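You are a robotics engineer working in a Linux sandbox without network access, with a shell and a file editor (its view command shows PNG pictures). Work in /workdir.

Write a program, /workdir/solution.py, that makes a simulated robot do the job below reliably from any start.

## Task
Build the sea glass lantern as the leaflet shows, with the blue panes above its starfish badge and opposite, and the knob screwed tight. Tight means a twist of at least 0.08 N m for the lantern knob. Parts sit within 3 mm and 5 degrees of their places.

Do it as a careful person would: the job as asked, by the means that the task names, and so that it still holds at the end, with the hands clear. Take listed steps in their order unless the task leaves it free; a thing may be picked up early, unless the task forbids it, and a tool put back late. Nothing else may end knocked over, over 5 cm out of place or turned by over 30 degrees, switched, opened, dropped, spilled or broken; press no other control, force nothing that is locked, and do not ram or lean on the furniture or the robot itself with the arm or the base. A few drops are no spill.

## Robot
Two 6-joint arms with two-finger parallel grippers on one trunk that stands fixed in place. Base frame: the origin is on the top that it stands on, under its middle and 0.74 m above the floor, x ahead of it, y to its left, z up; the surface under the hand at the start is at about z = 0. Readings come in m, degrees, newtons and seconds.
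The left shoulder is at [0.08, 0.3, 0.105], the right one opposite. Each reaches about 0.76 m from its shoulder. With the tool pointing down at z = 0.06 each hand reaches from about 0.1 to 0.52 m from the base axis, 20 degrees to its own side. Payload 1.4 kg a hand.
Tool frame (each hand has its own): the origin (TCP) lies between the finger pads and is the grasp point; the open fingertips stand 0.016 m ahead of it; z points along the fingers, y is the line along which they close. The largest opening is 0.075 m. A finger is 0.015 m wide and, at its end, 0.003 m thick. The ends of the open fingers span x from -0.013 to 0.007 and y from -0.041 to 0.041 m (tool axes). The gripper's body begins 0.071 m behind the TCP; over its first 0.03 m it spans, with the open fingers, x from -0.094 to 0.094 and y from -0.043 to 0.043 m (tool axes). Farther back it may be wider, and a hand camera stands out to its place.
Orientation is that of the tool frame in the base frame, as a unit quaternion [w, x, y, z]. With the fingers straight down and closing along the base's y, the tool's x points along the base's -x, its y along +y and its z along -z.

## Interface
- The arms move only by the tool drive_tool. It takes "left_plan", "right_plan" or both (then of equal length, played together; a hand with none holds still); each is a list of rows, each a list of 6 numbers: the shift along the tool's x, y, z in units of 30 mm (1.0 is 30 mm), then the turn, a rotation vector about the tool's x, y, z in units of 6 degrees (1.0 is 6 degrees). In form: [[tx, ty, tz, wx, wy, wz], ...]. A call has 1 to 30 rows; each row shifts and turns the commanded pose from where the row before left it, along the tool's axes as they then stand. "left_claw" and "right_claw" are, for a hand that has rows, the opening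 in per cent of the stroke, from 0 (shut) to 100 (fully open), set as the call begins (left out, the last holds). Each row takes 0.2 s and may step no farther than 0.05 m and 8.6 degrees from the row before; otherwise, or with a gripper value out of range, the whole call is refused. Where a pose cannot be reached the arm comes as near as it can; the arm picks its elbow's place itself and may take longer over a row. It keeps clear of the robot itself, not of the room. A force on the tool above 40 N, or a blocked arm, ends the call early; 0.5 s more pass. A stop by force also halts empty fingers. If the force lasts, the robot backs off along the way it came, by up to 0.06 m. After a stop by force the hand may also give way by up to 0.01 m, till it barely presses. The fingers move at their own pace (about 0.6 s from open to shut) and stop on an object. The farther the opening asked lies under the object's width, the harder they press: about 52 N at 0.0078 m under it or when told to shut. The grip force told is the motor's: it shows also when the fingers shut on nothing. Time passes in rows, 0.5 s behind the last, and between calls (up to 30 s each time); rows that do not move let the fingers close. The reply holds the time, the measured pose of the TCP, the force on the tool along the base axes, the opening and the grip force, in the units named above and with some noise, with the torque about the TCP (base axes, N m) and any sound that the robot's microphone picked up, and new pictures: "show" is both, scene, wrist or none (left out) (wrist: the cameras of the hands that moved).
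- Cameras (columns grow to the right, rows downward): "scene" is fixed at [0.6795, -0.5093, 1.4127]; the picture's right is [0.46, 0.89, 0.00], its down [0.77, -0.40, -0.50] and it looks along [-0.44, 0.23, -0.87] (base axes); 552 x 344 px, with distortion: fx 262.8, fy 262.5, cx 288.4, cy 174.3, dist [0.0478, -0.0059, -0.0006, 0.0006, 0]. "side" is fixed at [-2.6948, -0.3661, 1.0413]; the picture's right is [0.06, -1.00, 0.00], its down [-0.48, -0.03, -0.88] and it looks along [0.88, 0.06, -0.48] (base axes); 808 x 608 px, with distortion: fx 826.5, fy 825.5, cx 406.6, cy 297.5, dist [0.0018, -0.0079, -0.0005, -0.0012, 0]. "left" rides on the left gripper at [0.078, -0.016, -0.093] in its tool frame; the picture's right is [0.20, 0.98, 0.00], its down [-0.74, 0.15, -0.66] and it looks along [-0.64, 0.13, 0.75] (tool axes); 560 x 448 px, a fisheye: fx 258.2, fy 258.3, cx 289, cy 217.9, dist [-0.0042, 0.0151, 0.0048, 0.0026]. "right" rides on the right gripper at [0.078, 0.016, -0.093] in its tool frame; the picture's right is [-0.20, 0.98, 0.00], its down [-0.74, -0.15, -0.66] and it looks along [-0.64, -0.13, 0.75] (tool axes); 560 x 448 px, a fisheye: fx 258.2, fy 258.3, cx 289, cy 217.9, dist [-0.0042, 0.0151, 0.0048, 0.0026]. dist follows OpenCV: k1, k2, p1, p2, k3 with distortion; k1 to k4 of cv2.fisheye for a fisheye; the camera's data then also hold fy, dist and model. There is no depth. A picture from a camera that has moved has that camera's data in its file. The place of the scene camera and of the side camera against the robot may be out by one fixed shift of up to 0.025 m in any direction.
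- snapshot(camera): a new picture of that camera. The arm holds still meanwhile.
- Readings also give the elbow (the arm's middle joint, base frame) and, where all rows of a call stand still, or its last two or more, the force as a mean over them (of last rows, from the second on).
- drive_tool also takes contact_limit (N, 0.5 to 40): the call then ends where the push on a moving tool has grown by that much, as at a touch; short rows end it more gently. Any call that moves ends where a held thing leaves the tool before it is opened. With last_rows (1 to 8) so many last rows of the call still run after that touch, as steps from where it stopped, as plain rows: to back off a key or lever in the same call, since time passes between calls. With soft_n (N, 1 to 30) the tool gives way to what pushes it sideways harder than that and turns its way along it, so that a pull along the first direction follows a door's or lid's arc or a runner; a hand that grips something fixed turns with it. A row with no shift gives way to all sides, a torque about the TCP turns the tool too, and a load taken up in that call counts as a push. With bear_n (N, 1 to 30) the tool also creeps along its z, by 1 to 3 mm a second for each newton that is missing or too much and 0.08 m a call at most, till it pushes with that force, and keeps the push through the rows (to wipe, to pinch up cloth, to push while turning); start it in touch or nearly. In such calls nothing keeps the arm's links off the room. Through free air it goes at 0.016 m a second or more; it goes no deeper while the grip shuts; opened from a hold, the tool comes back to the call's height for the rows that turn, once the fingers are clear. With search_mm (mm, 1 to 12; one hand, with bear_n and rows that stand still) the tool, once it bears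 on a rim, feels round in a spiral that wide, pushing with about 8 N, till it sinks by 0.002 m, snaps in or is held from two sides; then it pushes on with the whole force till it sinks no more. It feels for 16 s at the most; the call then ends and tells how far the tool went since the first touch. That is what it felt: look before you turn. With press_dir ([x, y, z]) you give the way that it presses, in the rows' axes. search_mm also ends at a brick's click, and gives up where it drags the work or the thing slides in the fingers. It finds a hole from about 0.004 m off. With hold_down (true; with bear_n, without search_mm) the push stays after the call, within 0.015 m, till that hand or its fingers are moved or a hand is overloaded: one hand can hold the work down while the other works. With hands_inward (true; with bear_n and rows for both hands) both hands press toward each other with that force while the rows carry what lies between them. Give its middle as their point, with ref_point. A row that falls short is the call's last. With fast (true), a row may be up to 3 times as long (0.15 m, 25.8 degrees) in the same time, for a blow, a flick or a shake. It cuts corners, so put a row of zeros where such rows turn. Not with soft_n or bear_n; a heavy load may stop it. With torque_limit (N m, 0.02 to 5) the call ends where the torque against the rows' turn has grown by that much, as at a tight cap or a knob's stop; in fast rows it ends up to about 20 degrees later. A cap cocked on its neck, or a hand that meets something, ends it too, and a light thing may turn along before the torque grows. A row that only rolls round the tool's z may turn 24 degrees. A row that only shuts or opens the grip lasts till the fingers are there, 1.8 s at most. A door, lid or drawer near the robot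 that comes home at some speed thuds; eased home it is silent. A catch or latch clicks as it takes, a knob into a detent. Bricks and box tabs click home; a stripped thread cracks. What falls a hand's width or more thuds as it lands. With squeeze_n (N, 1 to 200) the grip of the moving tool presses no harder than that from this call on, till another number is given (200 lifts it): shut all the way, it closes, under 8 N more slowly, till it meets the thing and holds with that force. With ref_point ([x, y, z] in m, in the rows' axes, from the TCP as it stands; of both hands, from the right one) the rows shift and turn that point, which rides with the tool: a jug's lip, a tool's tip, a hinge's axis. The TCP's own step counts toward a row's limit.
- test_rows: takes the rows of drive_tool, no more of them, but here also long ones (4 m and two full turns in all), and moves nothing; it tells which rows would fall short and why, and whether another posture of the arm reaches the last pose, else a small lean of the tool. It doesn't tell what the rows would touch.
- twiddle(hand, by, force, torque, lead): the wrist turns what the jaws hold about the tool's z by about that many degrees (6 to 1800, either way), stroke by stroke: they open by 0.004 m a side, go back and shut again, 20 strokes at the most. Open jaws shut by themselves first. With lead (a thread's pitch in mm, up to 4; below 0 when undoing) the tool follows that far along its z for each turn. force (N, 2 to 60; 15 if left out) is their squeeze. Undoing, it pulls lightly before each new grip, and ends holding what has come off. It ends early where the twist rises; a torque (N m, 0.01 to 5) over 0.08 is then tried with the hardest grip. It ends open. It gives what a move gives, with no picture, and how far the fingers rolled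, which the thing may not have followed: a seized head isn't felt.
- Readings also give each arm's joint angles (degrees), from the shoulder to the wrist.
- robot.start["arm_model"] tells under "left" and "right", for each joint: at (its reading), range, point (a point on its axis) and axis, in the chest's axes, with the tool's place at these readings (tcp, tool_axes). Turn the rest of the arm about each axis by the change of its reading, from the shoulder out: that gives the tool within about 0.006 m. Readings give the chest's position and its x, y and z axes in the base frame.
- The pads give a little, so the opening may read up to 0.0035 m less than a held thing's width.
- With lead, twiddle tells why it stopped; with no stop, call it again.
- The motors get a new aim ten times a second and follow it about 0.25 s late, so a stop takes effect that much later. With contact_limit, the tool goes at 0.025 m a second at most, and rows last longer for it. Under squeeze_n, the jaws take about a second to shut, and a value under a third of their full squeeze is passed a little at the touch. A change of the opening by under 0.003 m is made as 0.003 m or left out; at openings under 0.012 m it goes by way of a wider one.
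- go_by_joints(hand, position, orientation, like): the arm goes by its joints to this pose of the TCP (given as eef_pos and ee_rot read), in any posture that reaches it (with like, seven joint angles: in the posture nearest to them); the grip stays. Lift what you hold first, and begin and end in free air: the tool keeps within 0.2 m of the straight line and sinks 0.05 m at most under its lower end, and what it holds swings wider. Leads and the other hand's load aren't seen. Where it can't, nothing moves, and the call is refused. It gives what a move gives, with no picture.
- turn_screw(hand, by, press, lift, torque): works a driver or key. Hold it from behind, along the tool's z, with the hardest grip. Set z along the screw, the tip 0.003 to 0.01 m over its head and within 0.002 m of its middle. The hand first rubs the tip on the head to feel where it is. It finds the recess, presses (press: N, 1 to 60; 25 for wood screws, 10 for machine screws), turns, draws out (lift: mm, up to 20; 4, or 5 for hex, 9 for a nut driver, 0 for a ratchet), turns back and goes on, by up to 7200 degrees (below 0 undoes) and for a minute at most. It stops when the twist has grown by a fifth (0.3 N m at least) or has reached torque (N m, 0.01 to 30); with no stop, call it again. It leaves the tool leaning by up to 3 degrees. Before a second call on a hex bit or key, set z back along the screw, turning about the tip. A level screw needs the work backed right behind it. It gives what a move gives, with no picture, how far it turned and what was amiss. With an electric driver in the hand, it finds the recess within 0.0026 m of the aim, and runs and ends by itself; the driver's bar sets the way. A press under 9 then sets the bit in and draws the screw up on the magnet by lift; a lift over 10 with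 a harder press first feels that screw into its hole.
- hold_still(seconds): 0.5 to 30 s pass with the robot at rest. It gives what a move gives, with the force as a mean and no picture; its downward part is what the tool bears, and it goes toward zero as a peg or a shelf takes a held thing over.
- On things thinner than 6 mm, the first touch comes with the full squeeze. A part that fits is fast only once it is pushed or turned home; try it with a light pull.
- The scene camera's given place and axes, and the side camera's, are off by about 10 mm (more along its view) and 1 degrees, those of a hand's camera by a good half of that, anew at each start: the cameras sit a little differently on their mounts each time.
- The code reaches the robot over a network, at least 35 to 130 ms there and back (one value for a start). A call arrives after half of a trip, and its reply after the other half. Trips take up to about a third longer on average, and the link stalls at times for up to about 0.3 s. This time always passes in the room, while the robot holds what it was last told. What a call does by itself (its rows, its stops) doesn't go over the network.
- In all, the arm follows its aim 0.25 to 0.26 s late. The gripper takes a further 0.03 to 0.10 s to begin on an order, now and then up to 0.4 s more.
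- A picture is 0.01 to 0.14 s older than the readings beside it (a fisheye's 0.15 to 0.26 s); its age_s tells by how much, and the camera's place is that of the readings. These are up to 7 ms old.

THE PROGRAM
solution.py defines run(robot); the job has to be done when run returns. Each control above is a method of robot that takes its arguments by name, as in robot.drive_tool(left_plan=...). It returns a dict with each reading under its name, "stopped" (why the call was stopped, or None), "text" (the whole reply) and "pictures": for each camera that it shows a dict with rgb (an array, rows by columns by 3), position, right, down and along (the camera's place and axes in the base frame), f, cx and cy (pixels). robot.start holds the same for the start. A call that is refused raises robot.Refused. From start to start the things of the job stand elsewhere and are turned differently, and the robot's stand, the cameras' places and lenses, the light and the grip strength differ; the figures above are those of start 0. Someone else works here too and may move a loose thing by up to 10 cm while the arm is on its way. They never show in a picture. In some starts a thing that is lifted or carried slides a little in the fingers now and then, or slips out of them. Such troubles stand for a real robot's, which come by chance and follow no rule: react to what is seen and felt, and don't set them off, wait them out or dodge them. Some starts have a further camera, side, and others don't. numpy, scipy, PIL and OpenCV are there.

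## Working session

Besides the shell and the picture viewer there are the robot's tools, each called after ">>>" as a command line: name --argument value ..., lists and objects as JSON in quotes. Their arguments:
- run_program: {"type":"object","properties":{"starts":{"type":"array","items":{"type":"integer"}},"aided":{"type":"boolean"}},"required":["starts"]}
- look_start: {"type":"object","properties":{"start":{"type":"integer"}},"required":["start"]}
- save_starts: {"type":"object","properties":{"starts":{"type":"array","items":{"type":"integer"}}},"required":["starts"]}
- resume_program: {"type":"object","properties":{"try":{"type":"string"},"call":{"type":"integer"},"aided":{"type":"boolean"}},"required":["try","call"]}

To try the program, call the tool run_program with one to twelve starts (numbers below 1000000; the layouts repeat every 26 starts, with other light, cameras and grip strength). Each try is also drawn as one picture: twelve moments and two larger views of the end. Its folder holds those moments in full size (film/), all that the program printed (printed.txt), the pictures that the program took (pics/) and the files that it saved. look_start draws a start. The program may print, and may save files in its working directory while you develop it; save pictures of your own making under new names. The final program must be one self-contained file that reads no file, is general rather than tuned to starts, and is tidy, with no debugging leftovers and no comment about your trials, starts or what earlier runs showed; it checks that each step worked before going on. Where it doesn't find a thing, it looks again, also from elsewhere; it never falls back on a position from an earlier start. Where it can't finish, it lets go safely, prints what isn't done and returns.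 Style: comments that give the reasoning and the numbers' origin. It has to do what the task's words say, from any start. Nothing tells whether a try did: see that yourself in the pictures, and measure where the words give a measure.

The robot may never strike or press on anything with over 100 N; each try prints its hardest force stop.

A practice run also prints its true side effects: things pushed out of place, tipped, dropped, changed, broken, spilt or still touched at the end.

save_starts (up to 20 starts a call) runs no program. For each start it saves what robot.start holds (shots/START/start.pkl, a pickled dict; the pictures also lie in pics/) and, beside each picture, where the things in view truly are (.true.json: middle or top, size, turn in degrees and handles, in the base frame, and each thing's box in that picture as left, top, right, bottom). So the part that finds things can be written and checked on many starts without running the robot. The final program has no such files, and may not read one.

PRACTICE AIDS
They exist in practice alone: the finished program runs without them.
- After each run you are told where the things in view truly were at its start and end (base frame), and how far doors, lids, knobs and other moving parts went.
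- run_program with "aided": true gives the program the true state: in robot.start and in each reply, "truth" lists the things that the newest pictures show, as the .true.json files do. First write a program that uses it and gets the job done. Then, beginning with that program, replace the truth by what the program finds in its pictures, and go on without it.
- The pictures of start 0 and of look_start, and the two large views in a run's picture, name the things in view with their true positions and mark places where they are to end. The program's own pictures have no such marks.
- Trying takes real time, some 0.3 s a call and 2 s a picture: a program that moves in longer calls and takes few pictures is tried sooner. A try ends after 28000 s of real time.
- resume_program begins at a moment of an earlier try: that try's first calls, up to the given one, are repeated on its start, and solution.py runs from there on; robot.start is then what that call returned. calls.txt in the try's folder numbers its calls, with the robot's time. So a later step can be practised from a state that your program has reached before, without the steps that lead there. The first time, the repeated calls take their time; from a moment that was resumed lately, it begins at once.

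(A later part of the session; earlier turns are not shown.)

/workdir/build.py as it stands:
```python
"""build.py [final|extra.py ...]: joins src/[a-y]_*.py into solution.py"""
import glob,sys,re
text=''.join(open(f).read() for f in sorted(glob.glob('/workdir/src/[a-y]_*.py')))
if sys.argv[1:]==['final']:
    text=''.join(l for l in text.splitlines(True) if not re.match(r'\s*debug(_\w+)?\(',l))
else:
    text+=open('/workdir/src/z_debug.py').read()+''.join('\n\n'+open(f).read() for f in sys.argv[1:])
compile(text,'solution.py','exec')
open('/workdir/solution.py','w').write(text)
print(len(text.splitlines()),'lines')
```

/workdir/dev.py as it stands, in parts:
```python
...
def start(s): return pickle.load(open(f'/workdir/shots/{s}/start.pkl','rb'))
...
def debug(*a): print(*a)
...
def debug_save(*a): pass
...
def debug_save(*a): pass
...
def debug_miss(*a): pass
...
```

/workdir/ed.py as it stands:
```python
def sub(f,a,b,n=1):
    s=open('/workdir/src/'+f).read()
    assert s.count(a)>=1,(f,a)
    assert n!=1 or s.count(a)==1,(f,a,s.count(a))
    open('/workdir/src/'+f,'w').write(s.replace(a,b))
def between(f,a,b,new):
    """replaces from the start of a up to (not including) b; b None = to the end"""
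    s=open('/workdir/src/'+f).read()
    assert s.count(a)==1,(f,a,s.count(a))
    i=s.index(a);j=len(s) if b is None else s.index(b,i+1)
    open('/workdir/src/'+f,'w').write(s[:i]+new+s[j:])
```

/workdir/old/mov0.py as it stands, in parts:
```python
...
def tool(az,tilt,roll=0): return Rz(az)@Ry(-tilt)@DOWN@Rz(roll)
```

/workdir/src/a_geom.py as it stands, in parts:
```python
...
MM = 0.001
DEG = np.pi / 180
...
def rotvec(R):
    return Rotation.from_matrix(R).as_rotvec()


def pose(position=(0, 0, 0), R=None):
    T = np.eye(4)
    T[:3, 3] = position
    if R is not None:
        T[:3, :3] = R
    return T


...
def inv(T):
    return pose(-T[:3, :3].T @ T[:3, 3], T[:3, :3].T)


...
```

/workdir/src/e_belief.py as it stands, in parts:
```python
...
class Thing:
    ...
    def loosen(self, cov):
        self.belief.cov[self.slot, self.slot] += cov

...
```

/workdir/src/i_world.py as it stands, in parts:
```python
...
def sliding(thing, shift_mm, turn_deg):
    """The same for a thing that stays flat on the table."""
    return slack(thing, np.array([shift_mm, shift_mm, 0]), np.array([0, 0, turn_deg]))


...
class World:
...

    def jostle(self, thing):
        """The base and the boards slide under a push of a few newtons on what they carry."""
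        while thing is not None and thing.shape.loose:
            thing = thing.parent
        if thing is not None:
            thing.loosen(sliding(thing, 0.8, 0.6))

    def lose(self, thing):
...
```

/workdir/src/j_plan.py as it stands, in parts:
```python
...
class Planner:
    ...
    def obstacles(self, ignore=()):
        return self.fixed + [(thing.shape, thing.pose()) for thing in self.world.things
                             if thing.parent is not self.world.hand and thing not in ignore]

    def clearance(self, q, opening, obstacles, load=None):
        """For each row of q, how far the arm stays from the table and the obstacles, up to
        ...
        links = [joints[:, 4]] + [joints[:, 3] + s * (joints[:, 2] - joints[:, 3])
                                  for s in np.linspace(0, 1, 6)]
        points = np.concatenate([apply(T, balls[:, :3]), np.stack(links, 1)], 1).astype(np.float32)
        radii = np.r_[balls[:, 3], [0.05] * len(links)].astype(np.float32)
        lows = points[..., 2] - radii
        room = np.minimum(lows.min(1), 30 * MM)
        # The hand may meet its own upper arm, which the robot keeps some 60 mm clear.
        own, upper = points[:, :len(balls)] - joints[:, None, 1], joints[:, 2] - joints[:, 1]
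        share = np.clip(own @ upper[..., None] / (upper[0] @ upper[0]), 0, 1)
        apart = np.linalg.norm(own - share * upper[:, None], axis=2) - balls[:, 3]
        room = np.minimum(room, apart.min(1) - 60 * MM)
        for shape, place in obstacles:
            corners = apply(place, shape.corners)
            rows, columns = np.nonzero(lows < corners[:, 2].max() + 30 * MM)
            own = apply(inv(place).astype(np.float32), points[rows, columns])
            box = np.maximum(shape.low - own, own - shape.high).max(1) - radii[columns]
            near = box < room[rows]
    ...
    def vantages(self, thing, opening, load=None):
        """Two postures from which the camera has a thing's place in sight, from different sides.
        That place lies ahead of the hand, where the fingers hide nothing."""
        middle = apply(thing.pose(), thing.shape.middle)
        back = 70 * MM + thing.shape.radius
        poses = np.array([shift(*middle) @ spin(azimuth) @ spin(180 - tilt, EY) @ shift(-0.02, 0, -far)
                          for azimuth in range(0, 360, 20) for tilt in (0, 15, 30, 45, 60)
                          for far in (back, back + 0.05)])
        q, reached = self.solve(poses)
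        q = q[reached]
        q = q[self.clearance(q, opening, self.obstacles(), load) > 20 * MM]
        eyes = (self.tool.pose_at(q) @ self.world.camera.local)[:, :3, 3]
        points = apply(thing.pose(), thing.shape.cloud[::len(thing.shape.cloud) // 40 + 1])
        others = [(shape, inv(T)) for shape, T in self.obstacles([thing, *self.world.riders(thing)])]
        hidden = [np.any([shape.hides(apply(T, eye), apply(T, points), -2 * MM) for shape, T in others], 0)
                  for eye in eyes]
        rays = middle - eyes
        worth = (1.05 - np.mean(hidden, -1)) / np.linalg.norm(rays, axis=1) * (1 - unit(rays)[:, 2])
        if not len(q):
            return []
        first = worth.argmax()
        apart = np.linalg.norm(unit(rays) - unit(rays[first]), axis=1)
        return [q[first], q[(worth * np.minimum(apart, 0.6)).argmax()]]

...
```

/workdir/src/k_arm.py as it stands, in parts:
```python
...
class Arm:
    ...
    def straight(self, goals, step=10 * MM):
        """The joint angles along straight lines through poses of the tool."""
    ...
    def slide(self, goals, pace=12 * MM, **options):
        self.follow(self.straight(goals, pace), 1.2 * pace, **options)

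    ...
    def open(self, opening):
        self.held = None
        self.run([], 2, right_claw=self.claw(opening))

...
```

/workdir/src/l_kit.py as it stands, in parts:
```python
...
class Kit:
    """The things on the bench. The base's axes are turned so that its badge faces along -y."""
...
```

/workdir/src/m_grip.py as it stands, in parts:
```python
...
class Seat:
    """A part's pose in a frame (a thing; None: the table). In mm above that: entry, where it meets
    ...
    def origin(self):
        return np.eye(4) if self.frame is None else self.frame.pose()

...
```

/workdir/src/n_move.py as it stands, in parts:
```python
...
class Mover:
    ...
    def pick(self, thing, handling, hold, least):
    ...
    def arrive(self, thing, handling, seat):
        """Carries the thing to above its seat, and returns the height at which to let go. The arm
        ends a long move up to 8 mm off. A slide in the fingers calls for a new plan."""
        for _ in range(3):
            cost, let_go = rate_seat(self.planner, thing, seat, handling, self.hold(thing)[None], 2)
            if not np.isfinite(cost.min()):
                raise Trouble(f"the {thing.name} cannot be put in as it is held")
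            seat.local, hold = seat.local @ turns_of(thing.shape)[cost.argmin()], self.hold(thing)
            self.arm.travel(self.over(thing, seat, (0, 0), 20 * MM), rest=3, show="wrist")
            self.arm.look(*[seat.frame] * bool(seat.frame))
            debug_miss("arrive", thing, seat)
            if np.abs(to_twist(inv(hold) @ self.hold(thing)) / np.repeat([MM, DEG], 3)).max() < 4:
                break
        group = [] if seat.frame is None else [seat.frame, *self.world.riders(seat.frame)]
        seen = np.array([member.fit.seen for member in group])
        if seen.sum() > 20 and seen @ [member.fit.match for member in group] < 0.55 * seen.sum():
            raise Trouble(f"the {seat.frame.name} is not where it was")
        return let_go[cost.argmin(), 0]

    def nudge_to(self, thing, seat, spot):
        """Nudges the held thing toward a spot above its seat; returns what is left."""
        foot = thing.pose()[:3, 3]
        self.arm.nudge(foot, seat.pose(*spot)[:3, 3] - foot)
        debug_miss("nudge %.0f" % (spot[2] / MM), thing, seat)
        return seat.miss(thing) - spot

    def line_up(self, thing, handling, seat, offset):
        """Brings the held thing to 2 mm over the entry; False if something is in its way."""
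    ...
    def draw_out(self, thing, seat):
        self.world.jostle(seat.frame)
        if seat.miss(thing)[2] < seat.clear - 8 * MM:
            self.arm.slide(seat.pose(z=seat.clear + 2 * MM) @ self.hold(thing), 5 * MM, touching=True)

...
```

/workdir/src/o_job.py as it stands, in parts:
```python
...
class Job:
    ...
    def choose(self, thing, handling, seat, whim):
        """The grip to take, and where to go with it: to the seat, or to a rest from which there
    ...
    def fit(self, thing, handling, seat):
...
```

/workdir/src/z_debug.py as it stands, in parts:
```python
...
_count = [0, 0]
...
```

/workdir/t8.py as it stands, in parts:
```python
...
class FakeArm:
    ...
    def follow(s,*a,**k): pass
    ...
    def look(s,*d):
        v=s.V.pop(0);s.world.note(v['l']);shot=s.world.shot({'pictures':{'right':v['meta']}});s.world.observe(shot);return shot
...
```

View /workdir/v/m.png

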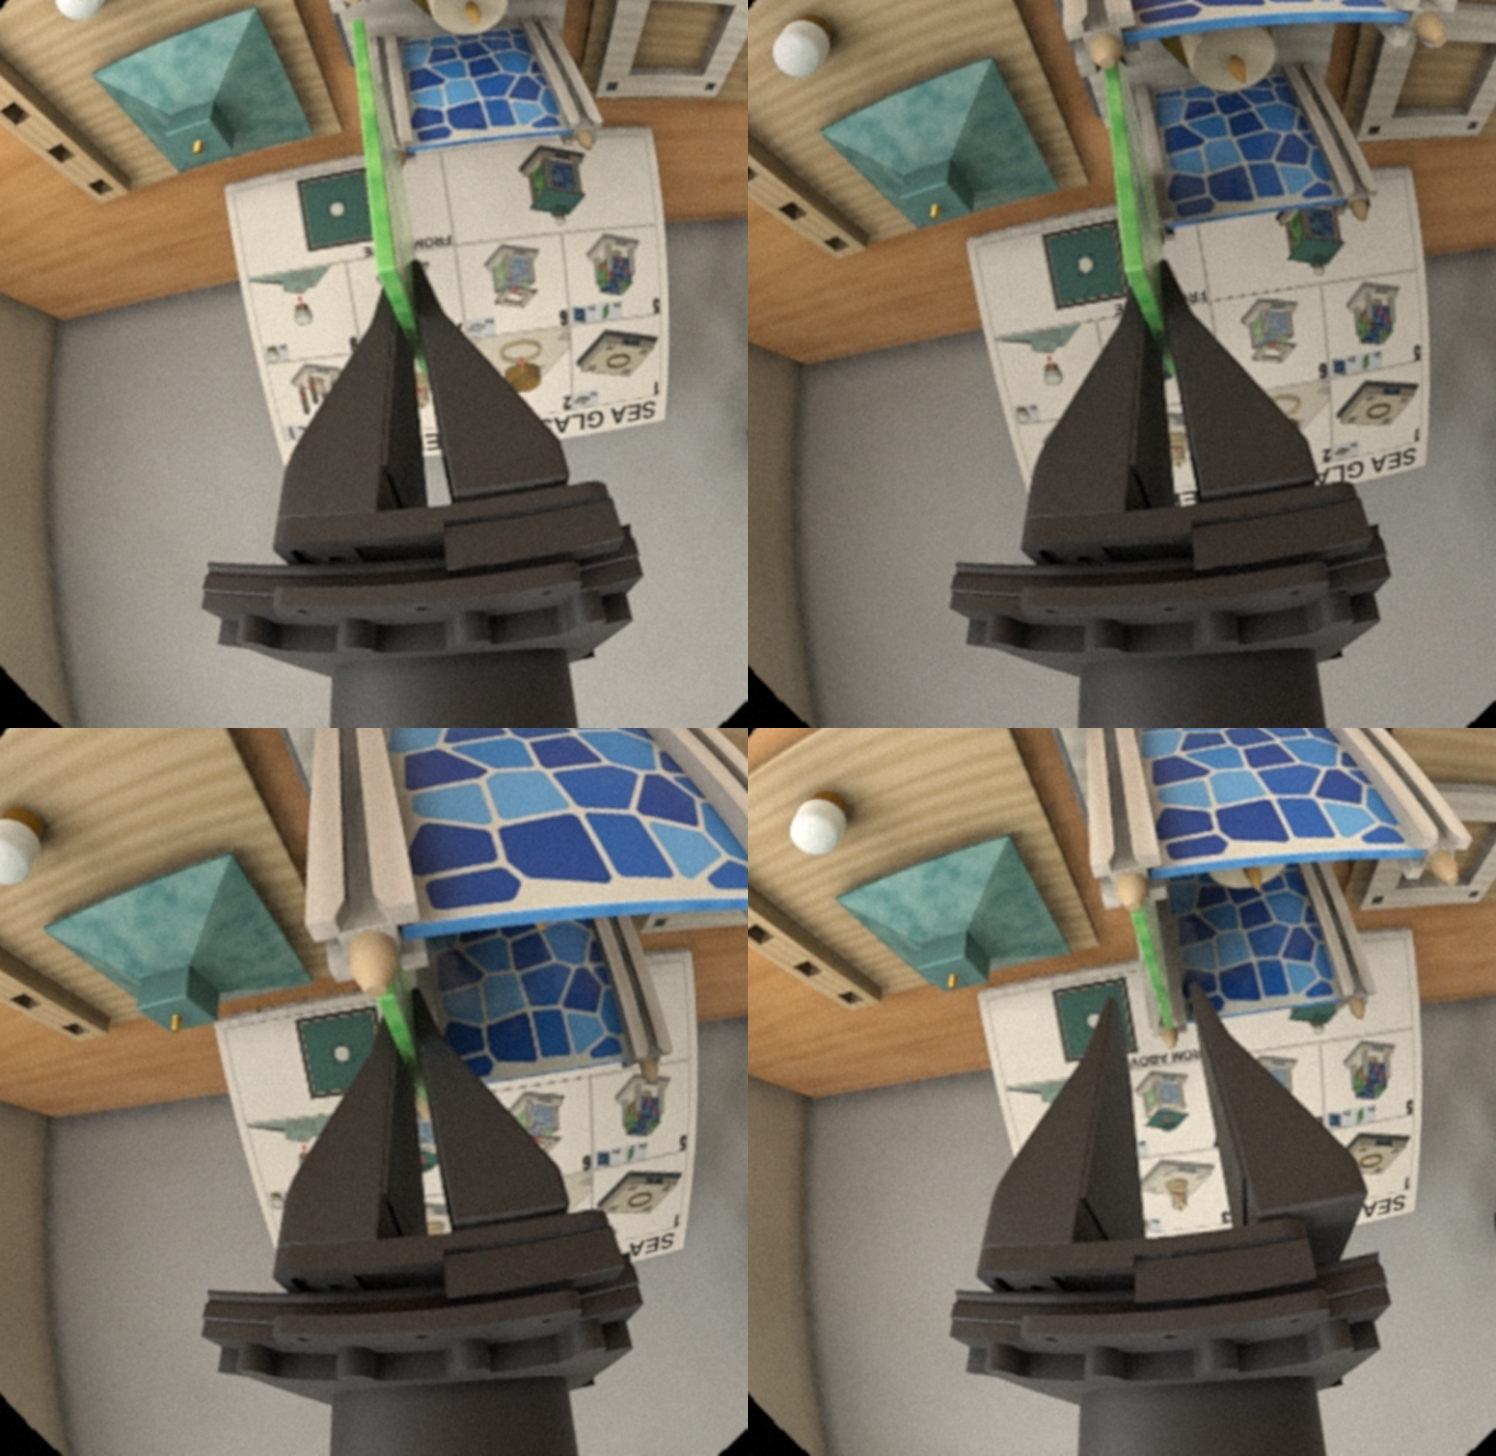

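```bash
cd /workdir; python - <<'EOF'
from ed import *
sub('j_plan.py',"share = np.clip(own @ upper[..., None] / (upper[0] @ upper[0]), 0, 1)","share = np.clip(own @ upper[..., None] / (upper ** 2).sum(1)[:, None, None], 0, 1)")
sub('j_plan.py',"""        q = q[self.clearance(q, opening, self.obstacles(), load) > 20 * MM]
        eyes""","""        q = q[self.clearance(q, opening, self.obstacles(), load) > 20 * MM]
        if not len(q):
            return []
        eyes""")
sub('j_plan.py',"""        if not len(q):
            return []
        first =""","        first =")
sub('i_world.py','''    def jostle(self, thing):
        """The base and the boards slide under a push of a few newtons on what they carry."""
        while thing is not None and thing.shape.loose:
            thing = thing.parent
        if thing is not None:
            thing.loosen(sliding(thing, 0.8, 0.6))
''','''    def carriers(self, thing):
        """The base or the board on which a thing rides, in a list that may be empty."""
        while thing is not None and thing.shape.loose:
            thing = thing.parent
        return [] if thing is None else [thing]

    def jostle(self, thing):
        """The base and the boards slide under a push of a few newtons on what they carry."""
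        for carrier in self.carriers(thing):
            carrier.loosen(sliding(carrier, 0.8, 0.6))
''')
sub('n_move.py',"self.arm.look(*[seat.frame] * bool(seat.frame))","self.arm.look(*self.world.carriers(seat.frame))")
EOF
cat > exp/x11.py <<'EOF'
import json


def run(robot):
    job = Job(robot)
    job.kit = Kit(job.world, job.arm)
    steps = job.steps()
    job.todo = steps[2:]
    arm, mover, world = job.arm, job.mover, job.world
    random = np.random.default_rng(int(abs(robot.start["right_eef_pos"][0]) * 1e4))
    out = open("cycles.txt", "a")
    for step in steps[2:8]:
        job.fit(*step)
    debug_save(job, "blue")

    def state(thing, seat):
        R = rotvec((inv(seat.origin()) @ thing.pose())[:3, :3] @ seat.local[:3, :3].T) / DEG
        truth = arm.reply.get("truth") or []
        truth = truth["things"] if isinstance(truth, dict) else truth
        return dict(call=_count[0], look=_count[1], miss=(seat.miss(thing) / MM).round(2).tolist(), turn=R.round(2).tolist(),
                    F=arm.reply.get("right_mean force", arm.reply["right_ft_force"]), dq=(arm.tool.q - arm.aim).round(2).tolist(),
                    truth=[(t["name"], t["centre"], t["yaw"], t["tilt"]) for t in truth if "post" in t["name"] or "pane" in t["name"] or "base" in t["name"]])

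    def broken(s):
        return any(n == "lantern post" and (c[2] > 0.083 or tilt > 12) for n, c, y, tilt in s["truth"])

    for k, (thing, handling, seat) in enumerate(steps[8:10]):
        hold, goal = job.choose(thing, handling, seat, 0)
        mover.pick(thing, handling, hold, 0.6)
        for cycle in range(18):
            if cycle % 6 == 0:
                let_go = mover.arrive(thing, handling, seat)
            variant = cycle % 3
            offset = random.normal(0, 0.7 * MM, 2)
            rec = dict(k=k, cycle=cycle, variant=variant, offset=(offset / MM).round(2).tolist(), side=seat.local[:2, 3].tolist(), base=seat.origin()[:3].tolist())
            debug("CYCLE", k, cycle, variant, offset / MM)
            over = mover.over
            if variant == 1:
                mover.over = lambda t, s, o, h: over(t, Seat(s.frame, s.local, 86, 105), o, h)
            try:
                lined = mover.line_up(thing, handling, seat, offset)
                rec["97"] = state(thing, seat)
                for depth in ((2, 6, 11, 16, 21) if variant == 1 else (2, 6)) * lined:
                    miss = mover.nudge_to(thing, seat, np.r_[offset, seat.entry - depth * MM])
                    rec[str(95 - depth)] = state(thing, seat)
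                    if miss[2] > 3 * MM:
                        lined = False
                        break
                if lined:
                    arm.look()
                    rec["in"] = state(thing, seat)
                    for height in (70, 45, 25, let_go / MM - 1)[variant == 1:]:
                        goal = seat.pose(*offset * (height > 60), height * MM) @ mover.hold(thing)
                        if variant == 2 and height == 70:
                            route = arm.straight(goal, 1.5 * MM)
                            move = route[2] - arm.tool.q
                            arm.lead = np.r_[arm.lead[:3], 0.9 * (arm.lag * np.sign(move) * (np.abs(move) > 0.1))[3:]]
                            arm.run([np.r_[arm.aim[:3], (arm.tool.q + arm.lead - arm.droop)[3:]]], 1)
                            arm.follow(route, 1.8 * MM, rest=3, show="wrist", touching=True)
                        else:
                            arm.slide(goal, 4 * MM, rest=3, show="wrist", touching=True)
                        world.jostle(seat.frame)
                        arm.look()
                        debug_miss("down %.0f" % height, thing, seat)
                        rec["end" if height < 20 else str(height)] = state(thing, seat)
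                mover.draw_out(thing, seat)
                arm.look()
                rec["out"] = state(thing, seat)
            except Trouble as trouble:
                debug("TROUBLE", trouble)
                rec["trouble"] = str(trouble)
            mover.over = over
            print(json.dumps(rec), file=out, flush=True)
            if "trouble" in rec or broken(rec["out"]):
                debug("BROKEN")
                return
        job.fit(thing, handling, seat)
EOF
python build.py exp/x11.py
```

```text
2655 lines
```

>>> run_program --starts '[139,140,143,137,141,146,2,15,17,20,21,23]' --aided true

```text
start 139: the program ran to its end; ended at 1823 s after 850 calls; force stops 0; side effects: none; picture: runs/026_start139/film.png
truly, at the start (base frame, m): lantern post middle [0.581, -0.444, 0.069], turned -46.0 degrees; lantern post middle [0.621, -0.406, 0.069], turned -46.0 degrees; lantern post middle [0.661, -0.367, 0.069], turned -46.0 degrees; lantern post middle [0.702, -0.328, 0.069], turned -46.0 degrees; blue mosaic pane middle [0.257, 0.115, 0.055], turned -44.0 degrees; green mosaic pane middle [0.141, -0.007, 0.055], turned -44.0 degrees; green mosaic pane middle [0.219, 0.074, 0.055], turned -44.0 degrees; blue mosaic pane middle [0.18, 0.034, 0.055], turned -44.0 degrees; battery candle middle [0.272, -0.099, 0.037], turned -123.0 degrees; lantern top frame middle [0.326, -0.005, 0.013], turned -44.0 degrees; lantern roof middle [0.574, -0.255, 0.039], turned -46.0 degrees; lantern knob middle [0.502, -0.357, 0.024], turned 81.0 degrees; lantern base middle [0.398, -0.175, 0.019], turned -45.0 degrees; lantern post board middle [0.575, -0.317, 0.012], turned -46.0 degrees; lantern pane board middle [0.253, 0.003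, 0.011], turned -44.0 degrees; lantern leaflet middle [0.611, 0.01, 0.133], turned -45.0 degrees
truly, at the end (base frame, m): lantern post middle [0.33, -0.175, 0.075], turned 45.0 degrees; lantern post middle [0.398, -0.242, 0.075], turned -134.0 degrees; lantern post middle [0.398, -0.106, 0.075], turned 45.0 degrees; lantern post middle [0.466, -0.175, 0.075], turned 45.0 degrees; blue mosaic pane middle [0.364, -0.208, 0.079], turned 136.0 degrees; green mosaic pane middle [0.432, -0.209, 0.079], turned -135.0 degrees; green mosaic pane middle [0.364, -0.14, 0.079], turned -135.0 degrees; blue mosaic pane middle [0.431, -0.14, 0.079], turned 135.0 degrees; brass candle holder middle [0.217, -0.066, 0.019], turned -44.0 degrees; battery candle middle [0.272, -0.098, 0.037], turned -123.0 degrees; lantern top frame middle [0.326, -0.005, 0.013], turned -44.0 degrees; lantern roof middle [0.574, -0.255, 0.039], turned -46.0 degrees; lantern knob middle [0.503, -0.358, 0.024], turned 81.0 degrees; lantern base middle [0.398, -0.175, 0.019], turned -45.0 degrees; lantern pane board middle [0.253, 0.003, 0.011], turned -44.0 degrees; lantern leaflet middle [0.611, 0.01, 0.133], turned -45.0 degrees

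start 140: the program ran to its end; ended at 929 s after 427 calls; force stops 1, the hardest at 42 N; side effects: lantern pane2 is still touched; picture: runs/026_start140/film.png
truly, at the start (base frame, m): lantern post middle [0.587, -0.454, 0.069], turned -45.0 degrees; lantern post middle [0.626, -0.414, 0.069], turned -45.0 degrees; lantern post middle [0.666, -0.375, 0.069], turned -45.0 degrees; lantern post middle [0.706, -0.335, 0.069], turned -45.0 degrees; blue mosaic pane middle [0.253, 0.117, 0.055], turned -45.0 degrees; green mosaic pane middle [0.134, -0.001, 0.055], turned -45.0 degrees; green mosaic pane middle [0.214, 0.078, 0.055], turned -45.0 degrees; blue mosaic pane middle [0.174, 0.038, 0.055], turned -45.0 degrees; brass candle holder middle [0.209, -0.063, 0.019], turned -45.0 degrees; battery candle middle [0.26, -0.115, 0.037], turned -45.0 degrees; lantern top frame middle [0.303, -0.006, 0.013], turned 132.0 degrees; lantern roof middle [0.576, -0.265, 0.039], turned -45.0 degrees; lantern knob middle [0.407, -0.398, 0.016], turned -76.0 degrees; lantern base middle [0.398, -0.175, 0.019], turned -45.0 degrees; lantern post board middle [0.578, -0.327, 0.012], turned -45.0 degrees; lantern pane board middle [0.246, 0.006, 0.011], turned -45.0 degrees
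truly, at the end (base frame, m): lantern post middle [0.331, -0.175, 0.075], turned 45.0 degrees; lantern post middle [0.399, -0.243, 0.075], turned 45.0 degrees; lantern post middle [0.398, -0.107, 0.075], turned 45.0 degrees; lantern post middle [0.467, -0.176, 0.075], turned 45.0 degrees; blue mosaic pane middle [0.364, -0.209, 0.079], turned 135.0 degrees; green mosaic pane middle [0.415, -0.223, 0.179], turned -133.0 degrees; green mosaic pane middle [0.214, 0.078, 0.055], turned -45.0 degrees; blue mosaic pane middle [0.432, -0.142, 0.079], turned 135.0 degrees; brass candle holder middle [0.209, -0.063, 0.019], turned -45.0 degrees; battery candle middle [0.26, -0.115, 0.037], turned -45.0 degrees; lantern top frame middle [0.303, -0.006, 0.013], turned 132.0 degrees; lantern roof middle [0.577, -0.265, 0.039], turned -45.0 degrees; lantern base middle [0.399, -0.175, 0.019], turned -45.0 degrees; lantern post board middle [0.579, -0.327, 0.012], turned -45.0 degrees; lantern leaflet middle [0.568, 0.042, 0.133], turned -48.0 degrees; lantern pane board middle [0.246, 0.006, 0.011], turned -45.0 degrees

start 143: the program crashed; ended at 448 s after 217 calls; force stops 0; side effects: none; picture: runs/026_start143/film.png
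truly, at the start (base frame, m): lantern post middle [0.593, -0.456, 0.069], turned -41.0 degrees; lantern post middle [0.63, -0.413, 0.069], turned -41.0 degrees; lantern post middle [0.667, -0.371, 0.069], turned -41.0 degrees; lantern post middle [0.704, -0.329, 0.069], turned -41.0 degrees; blue mosaic pane middle [0.253, 0.117, 0.055], turned -45.0 degrees; green mosaic pane middle [0.134, -0.001, 0.055], turned -45.0 degrees; green mosaic pane middle [0.214, 0.078, 0.055], turned -45.0 degrees; blue mosaic pane middle [0.174, 0.038, 0.055], turned -45.0 degrees; brass candle holder middle [0.226, -0.051, 0.019], turned -130.0 degrees; battery candle middle [0.177, -0.093, 0.037], turned 47.0 degrees; lantern top frame middle [0.319, -0.004, 0.013], turned -45.0 degrees; lantern roof middle [0.57, -0.268, 0.039], turned -41.0 degrees; lantern knob middle [0.443, -0.367, 0.024], turned -88.0 degrees; lantern base middle [0.398, -0.175, 0.019], turned -45.0 degrees; lantern post board middle [0.576, -0.329, 0.012], turned -41.0 degrees; lantern pane board middle [0.246, 0.006, 0.011], turned -45.0 degrees
truly, at the end (base frame, m): lantern post middle [0.315, -0.178, 0.075], turned 41.0 degrees; lantern post middle [0.378, -0.251, 0.075], turned 41.0 degrees; lantern post middle [0.387, -0.115, 0.075], turned 41.0 degrees; lantern post middle [0.45, -0.188, 0.075], turned 41.0 degrees; blue mosaic pane middle [0.253, 0.117, 0.055], turned -45.0 degrees; green mosaic pane middle [0.134, -0.001, 0.055], turned -45.0 degrees; green mosaic pane middle [0.214, 0.078, 0.055], turned -45.0 degrees; blue mosaic pane middle [0.174, 0.038, 0.055], turned -45.0 degrees; brass candle holder middle [0.226, -0.051, 0.019], turned -130.0 degrees; battery candle middle [0.177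, -0.093, 0.037], turned 47.0 degrees; lantern top frame middle [0.319, -0.004, 0.013], turned -45.0 degrees; lantern roof middle [0.57, -0.268, 0.039], turned -41.0 degrees; lantern knob middle [0.443, -0.367, 0.024], turned -88.0 degrees; lantern pane board middle [0.246, 0.006, 0.011], turned -45.0 degrees; lantern base middle [0.383, -0.183, 0.019], turned -49.0 degrees; lantern leaflet middle [0.587, 0.017, 0.133], turned -46.0 degrees
Traceback (most recent call last):
  File "solution.py", line 2591, in run
    job.fit(*step)
    ~~~~~~~^^^^^^^
  File "solution.py", line 2330, in fit
    raise Trouble(f"{thing.name}: {reason}")
<run_path>.Trouble: blue pane: the hand finds no way to take the blue pane to its place

start 137: the program ran to its end; ended at 1550 s after 740 calls; force stops 0; side effects: none; picture: runs/026_start137/film.png
truly, at the start (base frame, m): lantern post middle [0.594, -0.456, 0.069], turned -43.0 degrees; lantern post middle [0.632, -0.415, 0.069], turned -43.0 degrees; lantern post middle [0.67, -0.374, 0.069], turned -43.0 degrees; lantern post middle [0.708, -0.333, 0.069], turned -43.0 degrees; blue mosaic pane middle [0.253, 0.117, 0.055], turned -45.0 degrees; green mosaic pane middle [0.134, -0.001, 0.055], turned -45.0 degrees; green mosaic pane middle [0.214, 0.078, 0.055], turned -45.0 degrees; blue mosaic pane middle [0.174, 0.038, 0.055], turned -45.0 degrees; brass candle holder middle [0.209, -0.063, 0.019], turned -45.0 degrees; battery candle middle [0.26, -0.115, 0.037], turned -45.0 degrees; lantern top frame middle [0.337, -0.005, 0.013], turned -143.0 degrees; lantern roof middle [0.576, -0.268, 0.039], turned -43.0 degrees; lantern knob middle [0.481, -0.398, 0.024], turned -79.0 degrees; lantern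 base middle [0.398, -0.175, 0.019], turned -45.0 degrees; lantern post board middle [0.58, -0.329, 0.012], turned -43.0 degrees; lantern pane board middle [0.246, 0.006, 0.011], turned -45.0 degrees
truly, at the end (base frame, m): lantern post middle [0.33, -0.175, 0.075], turned 45.0 degrees; lantern post middle [0.398, -0.243, 0.075], turned 46.0 degrees; lantern post middle [0.398, -0.107, 0.075], turned 46.0 degrees; lantern post middle [0.466, -0.175, 0.075], turned 45.0 degrees; blue mosaic pane middle [0.364, -0.209, 0.079], turned 135.0 degrees; green mosaic pane middle [0.432, -0.209, 0.079], turned -135.0 degrees; green mosaic pane middle [0.364, -0.141, 0.079], turned -135.0 degrees; blue mosaic pane middle [0.431, -0.141, 0.079], turned 135.0 degrees; brass candle holder middle [0.209, -0.063, 0.019], turned -45.0 degrees; battery candle middle [0.26, -0.114, 0.037], turned -45.0 degrees; lantern top frame middle [0.337, -0.005, 0.013], turned -143.0 degrees; lantern roof middle [0.576, -0.268, 0.039], turned -43.0 degrees; lantern knob middle [0.482, -0.399, 0.024], turned -79.0 degrees; lantern base middle [0.398, -0.175, 0.019], turned -45.0 degrees; lantern pane board middle [0.246, 0.006, 0.011], turned -45.0 degrees; lantern leaflet middle [0.573, 0.045, 0.133], turned -46.0 degrees

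start 141: the program crashed; ended at 1265 s after 578 calls; force stops 1, the hardest at 44 N; side effects: none; picture: runs/026_start141/film.png
truly, at the start (base frame, m): lantern post middle [0.587, -0.454, 0.069], turned -45.0 degrees; lantern post middle [0.626, -0.414, 0.069], turned -45.0 degrees; lantern post middle [0.666, -0.375, 0.069], turned -45.0 degrees; lantern post middle [0.706, -0.335, 0.069], turned -45.0 degrees; blue mosaic pane middle [0.253, 0.117, 0.055], turned -45.0 degrees; green mosaic pane middle [0.134, -0.001, 0.055], turned -45.0 degrees; green mosaic pane middle [0.214, 0.078, 0.055], turned -45.0 degrees; blue mosaic pane middle [0.174, 0.038, 0.055], turned -45.0 degrees; brass candle holder middle [0.209, -0.063, 0.019], turned -45.0 degrees; battery candle middle [0.21, -0.151, 0.033], turned 115.0 degrees; lantern top frame middle [0.32, -0.032, 0.013], turned -131.0 degrees; lantern roof middle [0.576, -0.265, 0.039], turned -45.0 degrees; lantern knob middle [0.451, -0.363, 0.024], turned -39.0 degrees; lantern base middle [0.398, -0.175, 0.019], turned -45.0 degrees; lantern post board middle [0.578, -0.327, 0.012], turned -45.0 degrees; lantern pane board middle [0.246, 0.006, 0.011], turned -45.0 degrees
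truly, at the end (base frame, m): lantern post middle [0.33, -0.175, 0.075], turned 45.0 degrees; lantern post middle [0.398, -0.243, 0.075], turned 45.0 degrees; lantern post middle [0.398, -0.107, 0.075], turned 45.0 degrees; lantern post middle [0.466, -0.175, 0.075], turned 45.0 degrees; blue mosaic pane middle [0.364, -0.209, 0.079], turned 135.0 degrees; green mosaic pane middle [0.175, 0.01, 0.024], turned 32.0 degrees; green mosaic pane middle [0.214, 0.078, 0.055], turned -45.0 degrees; blue mosaic pane middle [0.432, -0.141, 0.079], turned 136.0 degrees; brass candle holder middle [0.211, -0.065, 0.019], turned -45.0 degrees; battery candle middle [0.21, -0.151, 0.033], turned 115.0 degrees; lantern top frame middle [0.32, -0.032, 0.013], turned -131.0 degrees; lantern roof middle [0.577, -0.265, 0.039], turned -45.0 degrees; lantern knob middle [0.452, -0.364, 0.024], turned -39.0 degrees; lantern pane board middle [0.246, 0.006, 0.011], turned -45.0 degrees; lantern base middle [0.398, -0.175, 0.019], turned -45.0 degrees; lantern leaflet middle [0.612, -0.005, 0.133], turned -46.0 degrees
Traceback (most recent call last):
  File "solution.py", line 2655, in run
    job.fit(thing, handling, seat)
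    ~~~~~~~^^^^^^^^^^^^^^^^^^^^^^^
  File "solution.py", line 2330, in fit
    raise Trouble(f"{thing.name}: {reason}")
<run_path>.Trouble: green pane: the hand finds no way to take the green pane to its place

start 146: the program ran to its end; ended at 1645 s after 757 calls; force stops 0; side effects: none; picture: runs/026_start146/film.png
truly, at the start (base frame, m): lantern post middle [0.587, -0.454, 0.069], turned -45.0 degrees; lantern post middle [0.626, -0.414, 0.069], turned -45.0 degrees; lantern post middle [0.666, -0.375, 0.069], turned -45.0 degrees; lantern post middle [0.706, -0.335, 0.069], turned -45.0 degrees; blue mosaic pane middle [0.253, 0.117, 0.055], turned -45.0 degrees; green mosaic pane middle [0.134, -0.001, 0.055], turned -45.0 degrees; green mosaic pane middle [0.214, 0.078, 0.055], turned -45.0 degrees; blue mosaic pane middle [0.174, 0.038, 0.055], turned -45.0 degrees; brass candle holder middle [0.209, -0.063, 0.019], turned -45.0 degrees; battery candle middle [0.237, -0.211, 0.019], turned -39.0 degrees; lantern top frame middle [0.319, -0.004, 0.013], turned -45.0 degrees; lantern roof middle [0.576, -0.265, 0.039], turned -45.0 degrees; lantern knob middle [0.496, -0.381, 0.024], turned -83.0 degrees; lantern base middle [0.398, -0.175, 0.019], turned -45.0 degrees; lantern post board middle [0.578, -0.327, 0.012], turned -45.0 degrees; lantern pane board middle [0.246, 0.006, 0.011], turned -45.0 degrees
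truly, at the end (base frame, m): lantern post middle [0.33, -0.175, 0.075], turned 45.0 degrees; lantern post middle [0.398, -0.243, 0.075], turned 45.0 degrees; lantern post middle [0.398, -0.107, 0.075], turned 45.0 degrees; lantern post middle [0.466, -0.175, 0.075], turned 45.0 degrees; blue mosaic pane middle [0.365, -0.209, 0.079], turned 136.0 degrees; green mosaic pane middle [0.432, -0.209, 0.079], turned -135.0 degrees; green mosaic pane middle [0.365, -0.141, 0.079], turned -135.0 degrees; blue mosaic pane middle [0.432, -0.141, 0.079], turned 134.0 degrees; brass candle holder middle [0.209, -0.063, 0.019], turned -45.0 degrees; battery candle middle [0.237, -0.211, 0.019], turned -39.0 degrees; lantern top frame middle [0.319, -0.004, 0.013], turned -45.0 degrees; lantern roof middle [0.577, -0.265, 0.039], turned -45.0 degrees; lantern knob middle [0.496, -0.381, 0.024], turned -83.0 degrees; lantern base middle [0.398, -0.175, 0.019], turned -45.0 degrees; lantern pane board middle [0.246, 0.006, 0.011], turned -45.0 degrees; lantern leaflet middle [0.554, 0.042, 0.133], turned -44.0 degrees

start 2: the program ran to its end; ended at 1739 s after 808 calls; force stops 0; side effects: none; picture: runs/026_start2/film.png
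truly, at the start (base frame, m): lantern post middle [0.587, -0.454, 0.069], turned -45.0 degrees; lantern post middle [0.626, -0.414, 0.069], turned -45.0 degrees; lantern post middle [0.666, -0.375, 0.069], turned -45.0 degrees; lantern post middle [0.706, -0.335, 0.069], turned -45.0 degrees; blue mosaic pane middle [0.253, 0.117, 0.055], turned -45.0 degrees; green mosaic pane middle [0.134, -0.001, 0.055], turned -45.0 degrees; green mosaic pane middle [0.214, 0.078, 0.055], turned -45.0 degrees; blue mosaic pane middle [0.174, 0.038, 0.055], turned -45.0 degrees; battery candle middle [0.229, -0.136, 0.037], turned 149.0 degrees; lantern top frame middle [0.319, -0.004, 0.013], turned -45.0 degrees; lantern roof middle [0.576, -0.265, 0.039], turned -45.0 degrees; lantern knob middle [0.449, -0.337, 0.024], turned -103.0 degrees; lantern base middle [0.398, -0.175, 0.019], turned -45.0 degrees; lantern post board middle [0.578, -0.327, 0.012], turned -45.0 degrees; lantern pane board middle [0.246, 0.006, 0.011], turned -45.0 degrees; lantern leaflet middle [0.636, -0.037, 0.133], turned -48.0 degrees
truly, at the end (base frame, m): lantern post middle [0.33, -0.175, 0.075], turned 45.0 degrees; lantern post middle [0.398, -0.243, 0.075], turned 46.0 degrees; lantern post middle [0.398, -0.107, 0.075], turned 46.0 degrees; lantern post middle [0.466, -0.175, 0.075], turned 45.0 degrees; blue mosaic pane middle [0.364, -0.209, 0.079], turned 136.0 degrees; green mosaic pane middle [0.431, -0.209, 0.079], turned -135.0 degrees; green mosaic pane middle [0.364, -0.141, 0.079], turned -135.0 degrees; blue mosaic pane middle [0.432, -0.141, 0.079], turned 134.0 degrees; brass candle holder middle [0.209, -0.063, 0.019], turned -45.0 degrees; battery candle middle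 [0.229, -0.136, 0.037], turned 149.0 degrees; lantern top frame middle [0.319, -0.003, 0.013], turned -45.0 degrees; lantern roof middle [0.576, -0.265, 0.039], turned -45.0 degrees; lantern knob middle [0.449, -0.337, 0.024], turned -103.0 degrees; lantern base middle [0.398, -0.175, 0.019], turned -45.0 degrees; lantern pane board middle [0.246, 0.006, 0.011], turned -45.0 degrees; lantern leaflet middle [0.636, -0.037, 0.133], turned -48.0 degrees

start 15: the program ran to its end; ended at 1507 s after 709 calls; force stops 0; side effects: lantern pane3 is still touched; picture: runs/026_start15/film.png
truly, at the start (base frame, m): lantern post middle [0.587, -0.454, 0.069], turned -45.0 degrees; lantern post middle [0.626, -0.414, 0.069], turned -45.0 degrees; lantern post middle [0.666, -0.375, 0.069], turned -45.0 degrees; lantern post middle [0.706, -0.335, 0.069], turned -45.0 degrees; blue mosaic pane middle [0.253, 0.117, 0.055], turned -45.0 degrees; green mosaic pane middle [0.134, -0.001, 0.055], turned -45.0 degrees; green mosaic pane middle [0.214, 0.078, 0.055], turned -45.0 degrees; blue mosaic pane middle [0.174, 0.038, 0.055], turned -45.0 degrees; brass candle holder middle [0.209, -0.063, 0.019], turned -45.0 degrees; battery candle middle [0.26, -0.095, 0.037], turned -50.0 degrees; lantern top frame middle [0.319, -0.004, 0.013], turned -45.0 degrees; lantern roof middle [0.576, -0.265, 0.039], turned -45.0 degrees; lantern knob middle [0.474, -0.325, 0.024], turned -123.0 degrees; lantern base middle [0.398, -0.175, 0.019], turned -45.0 degrees; lantern post board middle [0.578, -0.327, 0.012], turned -45.0 degrees; lantern pane board middle [0.246, 0.006, 0.011], turned -45.0 degrees
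truly, at the end (base frame, m): lantern post middle [0.334, -0.169, 0.075], turned 44.0 degrees; lantern post middle [0.401, -0.238, 0.075], turned 44.0 degrees; lantern post middle [0.407, -0.099, 0.075], turned 44.0 degrees; lantern post middle [0.472, -0.169, 0.076], turned 44.0 degrees; blue mosaic pane middle [0.368, -0.204, 0.079], turned 134.0 degrees; green mosaic pane middle [0.435, -0.205, 0.079], turned -136.0 degrees; green mosaic pane middle [0.373, -0.131, 0.15], turned 44.0 degrees; blue mosaic pane middle [0.44, -0.134, 0.079], turned 133.0 degrees; brass candle holder middle [0.209, -0.063, 0.019], turned -45.0 degrees; battery candle middle [0.26, -0.095, 0.037], turned -50.0 degrees; lantern top frame middle [0.319, -0.004, 0.013], turned -45.0 degrees; lantern roof middle [0.577, -0.265, 0.039], turned -45.0 degrees; lantern knob middle [0.474, -0.326, 0.024], turned -123.0 degrees; lantern base middle [0.402, -0.17, 0.019], turned -46.0 degrees; lantern pane board middle [0.246, 0.006, 0.011], turned -45.0 degrees; lantern leaflet middle [0.612, 0.004, 0.133], turned -45.0 degrees

start 17: the program ran to its end; ended at 1612 s after 733 calls; force stops 0; side effects: none; picture: runs/026_start17/film.png
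truly, at the start (base frame, m): lantern post middle [0.587, -0.454, 0.069], turned -45.0 degrees; lantern post middle [0.626, -0.414, 0.069], turned -45.0 degrees; lantern post middle [0.666, -0.375, 0.069], turned -45.0 degrees; lantern post middle [0.706, -0.335, 0.069], turned -45.0 degrees; blue mosaic pane middle [0.253, 0.117, 0.055], turned -45.0 degrees; green mosaic pane middle [0.134, -0.001, 0.055], turned -45.0 degrees; green mosaic pane middle [0.214, 0.078, 0.055], turned -45.0 degrees; blue mosaic pane middle [0.174, 0.038, 0.055], turned -45.0 degrees; brass candle holder middle [0.209, -0.063, 0.019], turned -45.0 degrees; battery candle middle [0.26, -0.115, 0.037], turned -45.0 degrees; lantern top frame middle [0.337, -0.013, 0.013], turned -49.0 degrees; lantern roof middle [0.6, -0.283, 0.039], turned -41.0 degrees; lantern knob middle [0.445, -0.319, 0.024], turned -20.0 degrees; lantern base middle [0.398, -0.175, 0.019], turned -45.0 degrees; lantern post board middle [0.578, -0.327, 0.012], turned -45.0 degrees; lantern pane board middle [0.246, 0.006, 0.011], turned -45.0 degrees
truly, at the end (base frame, m): lantern post middle [0.33, -0.175, 0.075], turned 45.0 degrees; lantern post middle [0.398, -0.243, 0.075], turned 46.0 degrees; lantern post middle [0.398, -0.107, 0.075], turned 45.0 degrees; lantern post middle [0.466, -0.175, 0.075], turned 45.0 degrees; blue mosaic pane middle [0.363, -0.208, 0.079], turned 135.0 degrees; green mosaic pane middle [0.432, -0.209, 0.079], turned -136.0 degrees; green mosaic pane middle [0.364, -0.141, 0.079], turned -135.0 degrees; blue mosaic pane middle [0.431, -0.14, 0.079], turned 135.0 degrees; brass candle holder middle [0.209, -0.063, 0.019], turned -45.0 degrees; battery candle middle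 [0.26, -0.114, 0.037], turned -45.0 degrees; lantern top frame middle [0.337, -0.013, 0.013], turned -49.0 degrees; lantern roof middle [0.6, -0.283, 0.039], turned -41.0 degrees; lantern knob middle [0.445, -0.319, 0.024], turned -20.0 degrees; lantern base middle [0.398, -0.175, 0.019], turned -45.0 degrees; lantern pane board middle [0.246, 0.006, 0.011], turned -45.0 degrees; lantern leaflet middle [0.543, 0.055, 0.133], turned -42.0 degrees

start 20: the program crashed; ended at 220 s after 87 calls; force stops 0; side effects: none; picture: runs/026_start20/film.png
truly, at the start (base frame, m): lantern post middle [0.604, -0.468, 0.069], turned -44.0 degrees; lantern post middle [0.642, -0.427, 0.069], turned -44.0 degrees; lantern post middle [0.681, -0.387, 0.069], turned -44.0 degrees; lantern post middle [0.72, -0.346, 0.069], turned -44.0 degrees; blue mosaic pane middle [0.253, 0.117, 0.055], turned -45.0 degrees; green mosaic pane middle [0.134, -0.001, 0.055], turned -45.0 degrees; green mosaic pane middle [0.214, 0.078, 0.055], turned -45.0 degrees; blue mosaic pane middle [0.174, 0.038, 0.055], turned -45.0 degrees; brass candle holder middle [0.209, -0.063, 0.019], turned -45.0 degrees; battery candle middle [0.272, -0.108, 0.037], turned 58.0 degrees; lantern top frame middle [0.319, -0.004, 0.013], turned -45.0 degrees; lantern roof middle [0.583, -0.268, 0.039], turned 71.0 degrees; lantern knob middle [0.494, -0.406, 0.024], turned -14.0 degrees; lantern pane board middle [0.246, 0.006, 0.011], turned -45.0 degrees; lantern leaflet middle [0.605, 0.002, 0.133], turned -46.0 degrees
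truly, at the end (base frame, m): lantern post middle [0.604, -0.468, 0.069], turned -44.0 degrees; lantern post middle [0.642, -0.427, 0.069], turned -44.0 degrees; lantern post middle [0.681, -0.387, 0.069], turned -44.0 degrees; lantern post middle [0.72, -0.346, 0.069], turned -44.0 degrees; blue mosaic pane middle [0.253, 0.117, 0.055], turned -45.0 degrees; green mosaic pane middle [0.134, -0.001, 0.055], turned -45.0 degrees; green mosaic pane middle [0.214, 0.078, 0.055], turned -45.0 degrees; blue mosaic pane middle [0.174, 0.038, 0.055], turned -45.0 degrees; brass candle holder middle [0.209, -0.063, 0.019], turned -45.0 degrees; battery candle middle [0.272, -0.108, 0.037], turned 58.0 degrees; lantern top frame middle [0.319, -0.004, 0.013], turned -45.0 degrees; lantern roof middle [0.583, -0.268, 0.039], turned 71.0 degrees; lantern knob middle [0.494, -0.406, 0.024], turned -14.0 degrees; lantern post board middle [0.592, -0.341, 0.012], turned -44.0 degrees; lantern leaflet middle [0.605, 0.002, 0.133], turned -46.0 degrees; lantern base middle [0.398, -0.175, 0.019], turned -45.0 degrees
Traceback (most recent call last):
  File "solution.py", line 2591, in run
    job.fit(*step)
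    ~~~~~~~^^^^^^^
  File "solution.py", line 2330, in fit
    raise Trouble(f"{thing.name}: {reason}")
<run_path>.Trouble: post: the hand finds no way to take the post to its place

start 21: the program ran to its end; ended at 1640 s after 771 calls; force stops 0; side effects: none; picture: runs/026_start21/film.png
truly, at the start (base frame, m): lantern post middle [0.605, -0.464, 0.069], turned -38.0 degrees; lantern post middle [0.64, -0.42, 0.069], turned -38.0 degrees; lantern post middle [0.675, -0.376, 0.069], turned -38.0 degrees; lantern post middle [0.709, -0.332, 0.069], turned -38.0 degrees; blue mosaic pane middle [0.253, 0.117, 0.055], turned -45.0 degrees; green mosaic pane middle [0.134, -0.001, 0.055], turned -45.0 degrees; green mosaic pane middle [0.214, 0.078, 0.055], turned -45.0 degrees; blue mosaic pane middle [0.174, 0.038, 0.055], turned -45.0 degrees; brass candle holder middle [0.209, -0.063, 0.019], turned -45.0 degrees; battery candle middle [0.254, -0.128, 0.037], turned -100.0 degrees; lantern top frame middle [0.319, -0.004, 0.013], turned -45.0 degrees; lantern roof middle [0.573, -0.278, 0.039], turned -38.0 degrees; lantern knob middle [0.463, -0.34, 0.024], turned 176.0 degrees; lantern base middle [0.398, -0.175, 0.019], turned -45.0 degrees; lantern post board middle [0.582, -0.339, 0.012], turned -38.0 degrees; lantern pane board middle [0.246, 0.006, 0.011], turned -45.0 degrees
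truly, at the end (base frame, m): lantern post middle [0.326, -0.178, 0.075], turned 47.0 degrees; lantern post middle [0.396, -0.243, 0.075], turned 47.0 degrees; lantern post middle [0.392, -0.108, 0.075], turned 46.0 degrees; lantern post middle [0.462, -0.174, 0.075], turned 47.0 degrees; blue mosaic pane middle [0.361, -0.21, 0.079], turned 137.0 degrees; green mosaic pane middle [0.429, -0.208, 0.079], turned -133.0 degrees; green mosaic pane middle [0.36, -0.143, 0.079], turned -134.0 degrees; blue mosaic pane middle [0.427, -0.141, 0.079], turned 136.0 degrees; brass candle holder middle [0.209, -0.063, 0.019], turned -45.0 degrees; battery candle middle [0.254, -0.128, 0.037], turned -100.0 degrees; lantern top frame middle [0.319, -0.004, 0.013], turned -45.0 degrees; lantern roof middle [0.573, -0.278, 0.039], turned -38.0 degrees; lantern knob middle [0.464, -0.341, 0.024], turned 176.0 degrees; lantern base middle [0.394, -0.176, 0.019], turned -43.0 degrees; lantern pane board middle [0.246, 0.006, 0.011], turned -45.0 degrees; lantern leaflet middle [0.654, -0.029, 0.133], turned -46.0 degrees

start 23: the program ran to its end; ended at 1569 s after 744 calls; force stops 0; side effects: none; picture: runs/026_start23/film.png
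truly, at the start (base frame, m): lantern post middle [0.587, -0.454, 0.069], turned -45.0 degrees; lantern post middle [0.626, -0.414, 0.069], turned -45.0 degrees; lantern post middle [0.666, -0.375, 0.069], turned -45.0 degrees; lantern post middle [0.706, -0.335, 0.069], turned -45.0 degrees; blue mosaic pane middle [0.253, 0.117, 0.055], turned -45.0 degrees; green mosaic pane middle [0.134, -0.001, 0.055], turned -45.0 degrees; green mosaic pane middle [0.214, 0.078, 0.055], turned -45.0 degrees; blue mosaic pane middle [0.174, 0.038, 0.055], turned -45.0 degrees; battery candle middle [0.256, -0.126, 0.037], turned 164.0 degrees; lantern top frame middle [0.319, -0.004, 0.013], turned -45.0 degrees; lantern roof middle [0.576, -0.265, 0.039], turned -45.0 degrees; lantern knob middle [0.455, -0.337, 0.024], turned -7.0 degrees; lantern base middle [0.398, -0.175, 0.019], turned -45.0 degrees; lantern post board middle [0.578, -0.327, 0.012], turned -45.0 degrees; lantern pane board middle [0.246, 0.006, 0.011], turned -45.0 degrees; lantern leaflet middle [0.619, -0.012, 0.133], turned -43.0 degrees
truly, at the end (base frame, m): lantern post middle [0.33, -0.175, 0.075], turned 45.0 degrees; lantern post middle [0.398, -0.243, 0.075], turned 45.0 degrees; lantern post middle [0.398, -0.107, 0.075], turned 45.0 degrees; lantern post middle [0.466, -0.175, 0.075], turned 45.0 degrees; blue mosaic pane middle [0.364, -0.208, 0.079], turned 136.0 degrees; green mosaic pane middle [0.432, -0.208, 0.079], turned -135.0 degrees; green mosaic pane middle [0.364, -0.141, 0.079], turned -135.0 degrees; blue mosaic pane middle [0.432, -0.141, 0.079], turned 134.0 degrees; brass candle holder middle [0.207, -0.061, 0.019], turned -47.0 degrees; battery candle middle [0.253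, -0.126, 0.037], turned 163.0 degrees; lantern top frame middle [0.319, -0.005, 0.013], turned -47.0 degrees; lantern roof middle [0.577, -0.265, 0.039], turned -45.0 degrees; lantern knob middle [0.455, -0.337, 0.024], turned -7.0 degrees; lantern base middle [0.398, -0.175, 0.019], turned -45.0 degrees; lantern pane board middle [0.247, 0.006, 0.011], turned -47.0 degrees; lantern leaflet middle [0.619, -0.012, 0.133], turned -43.0 degrees
```

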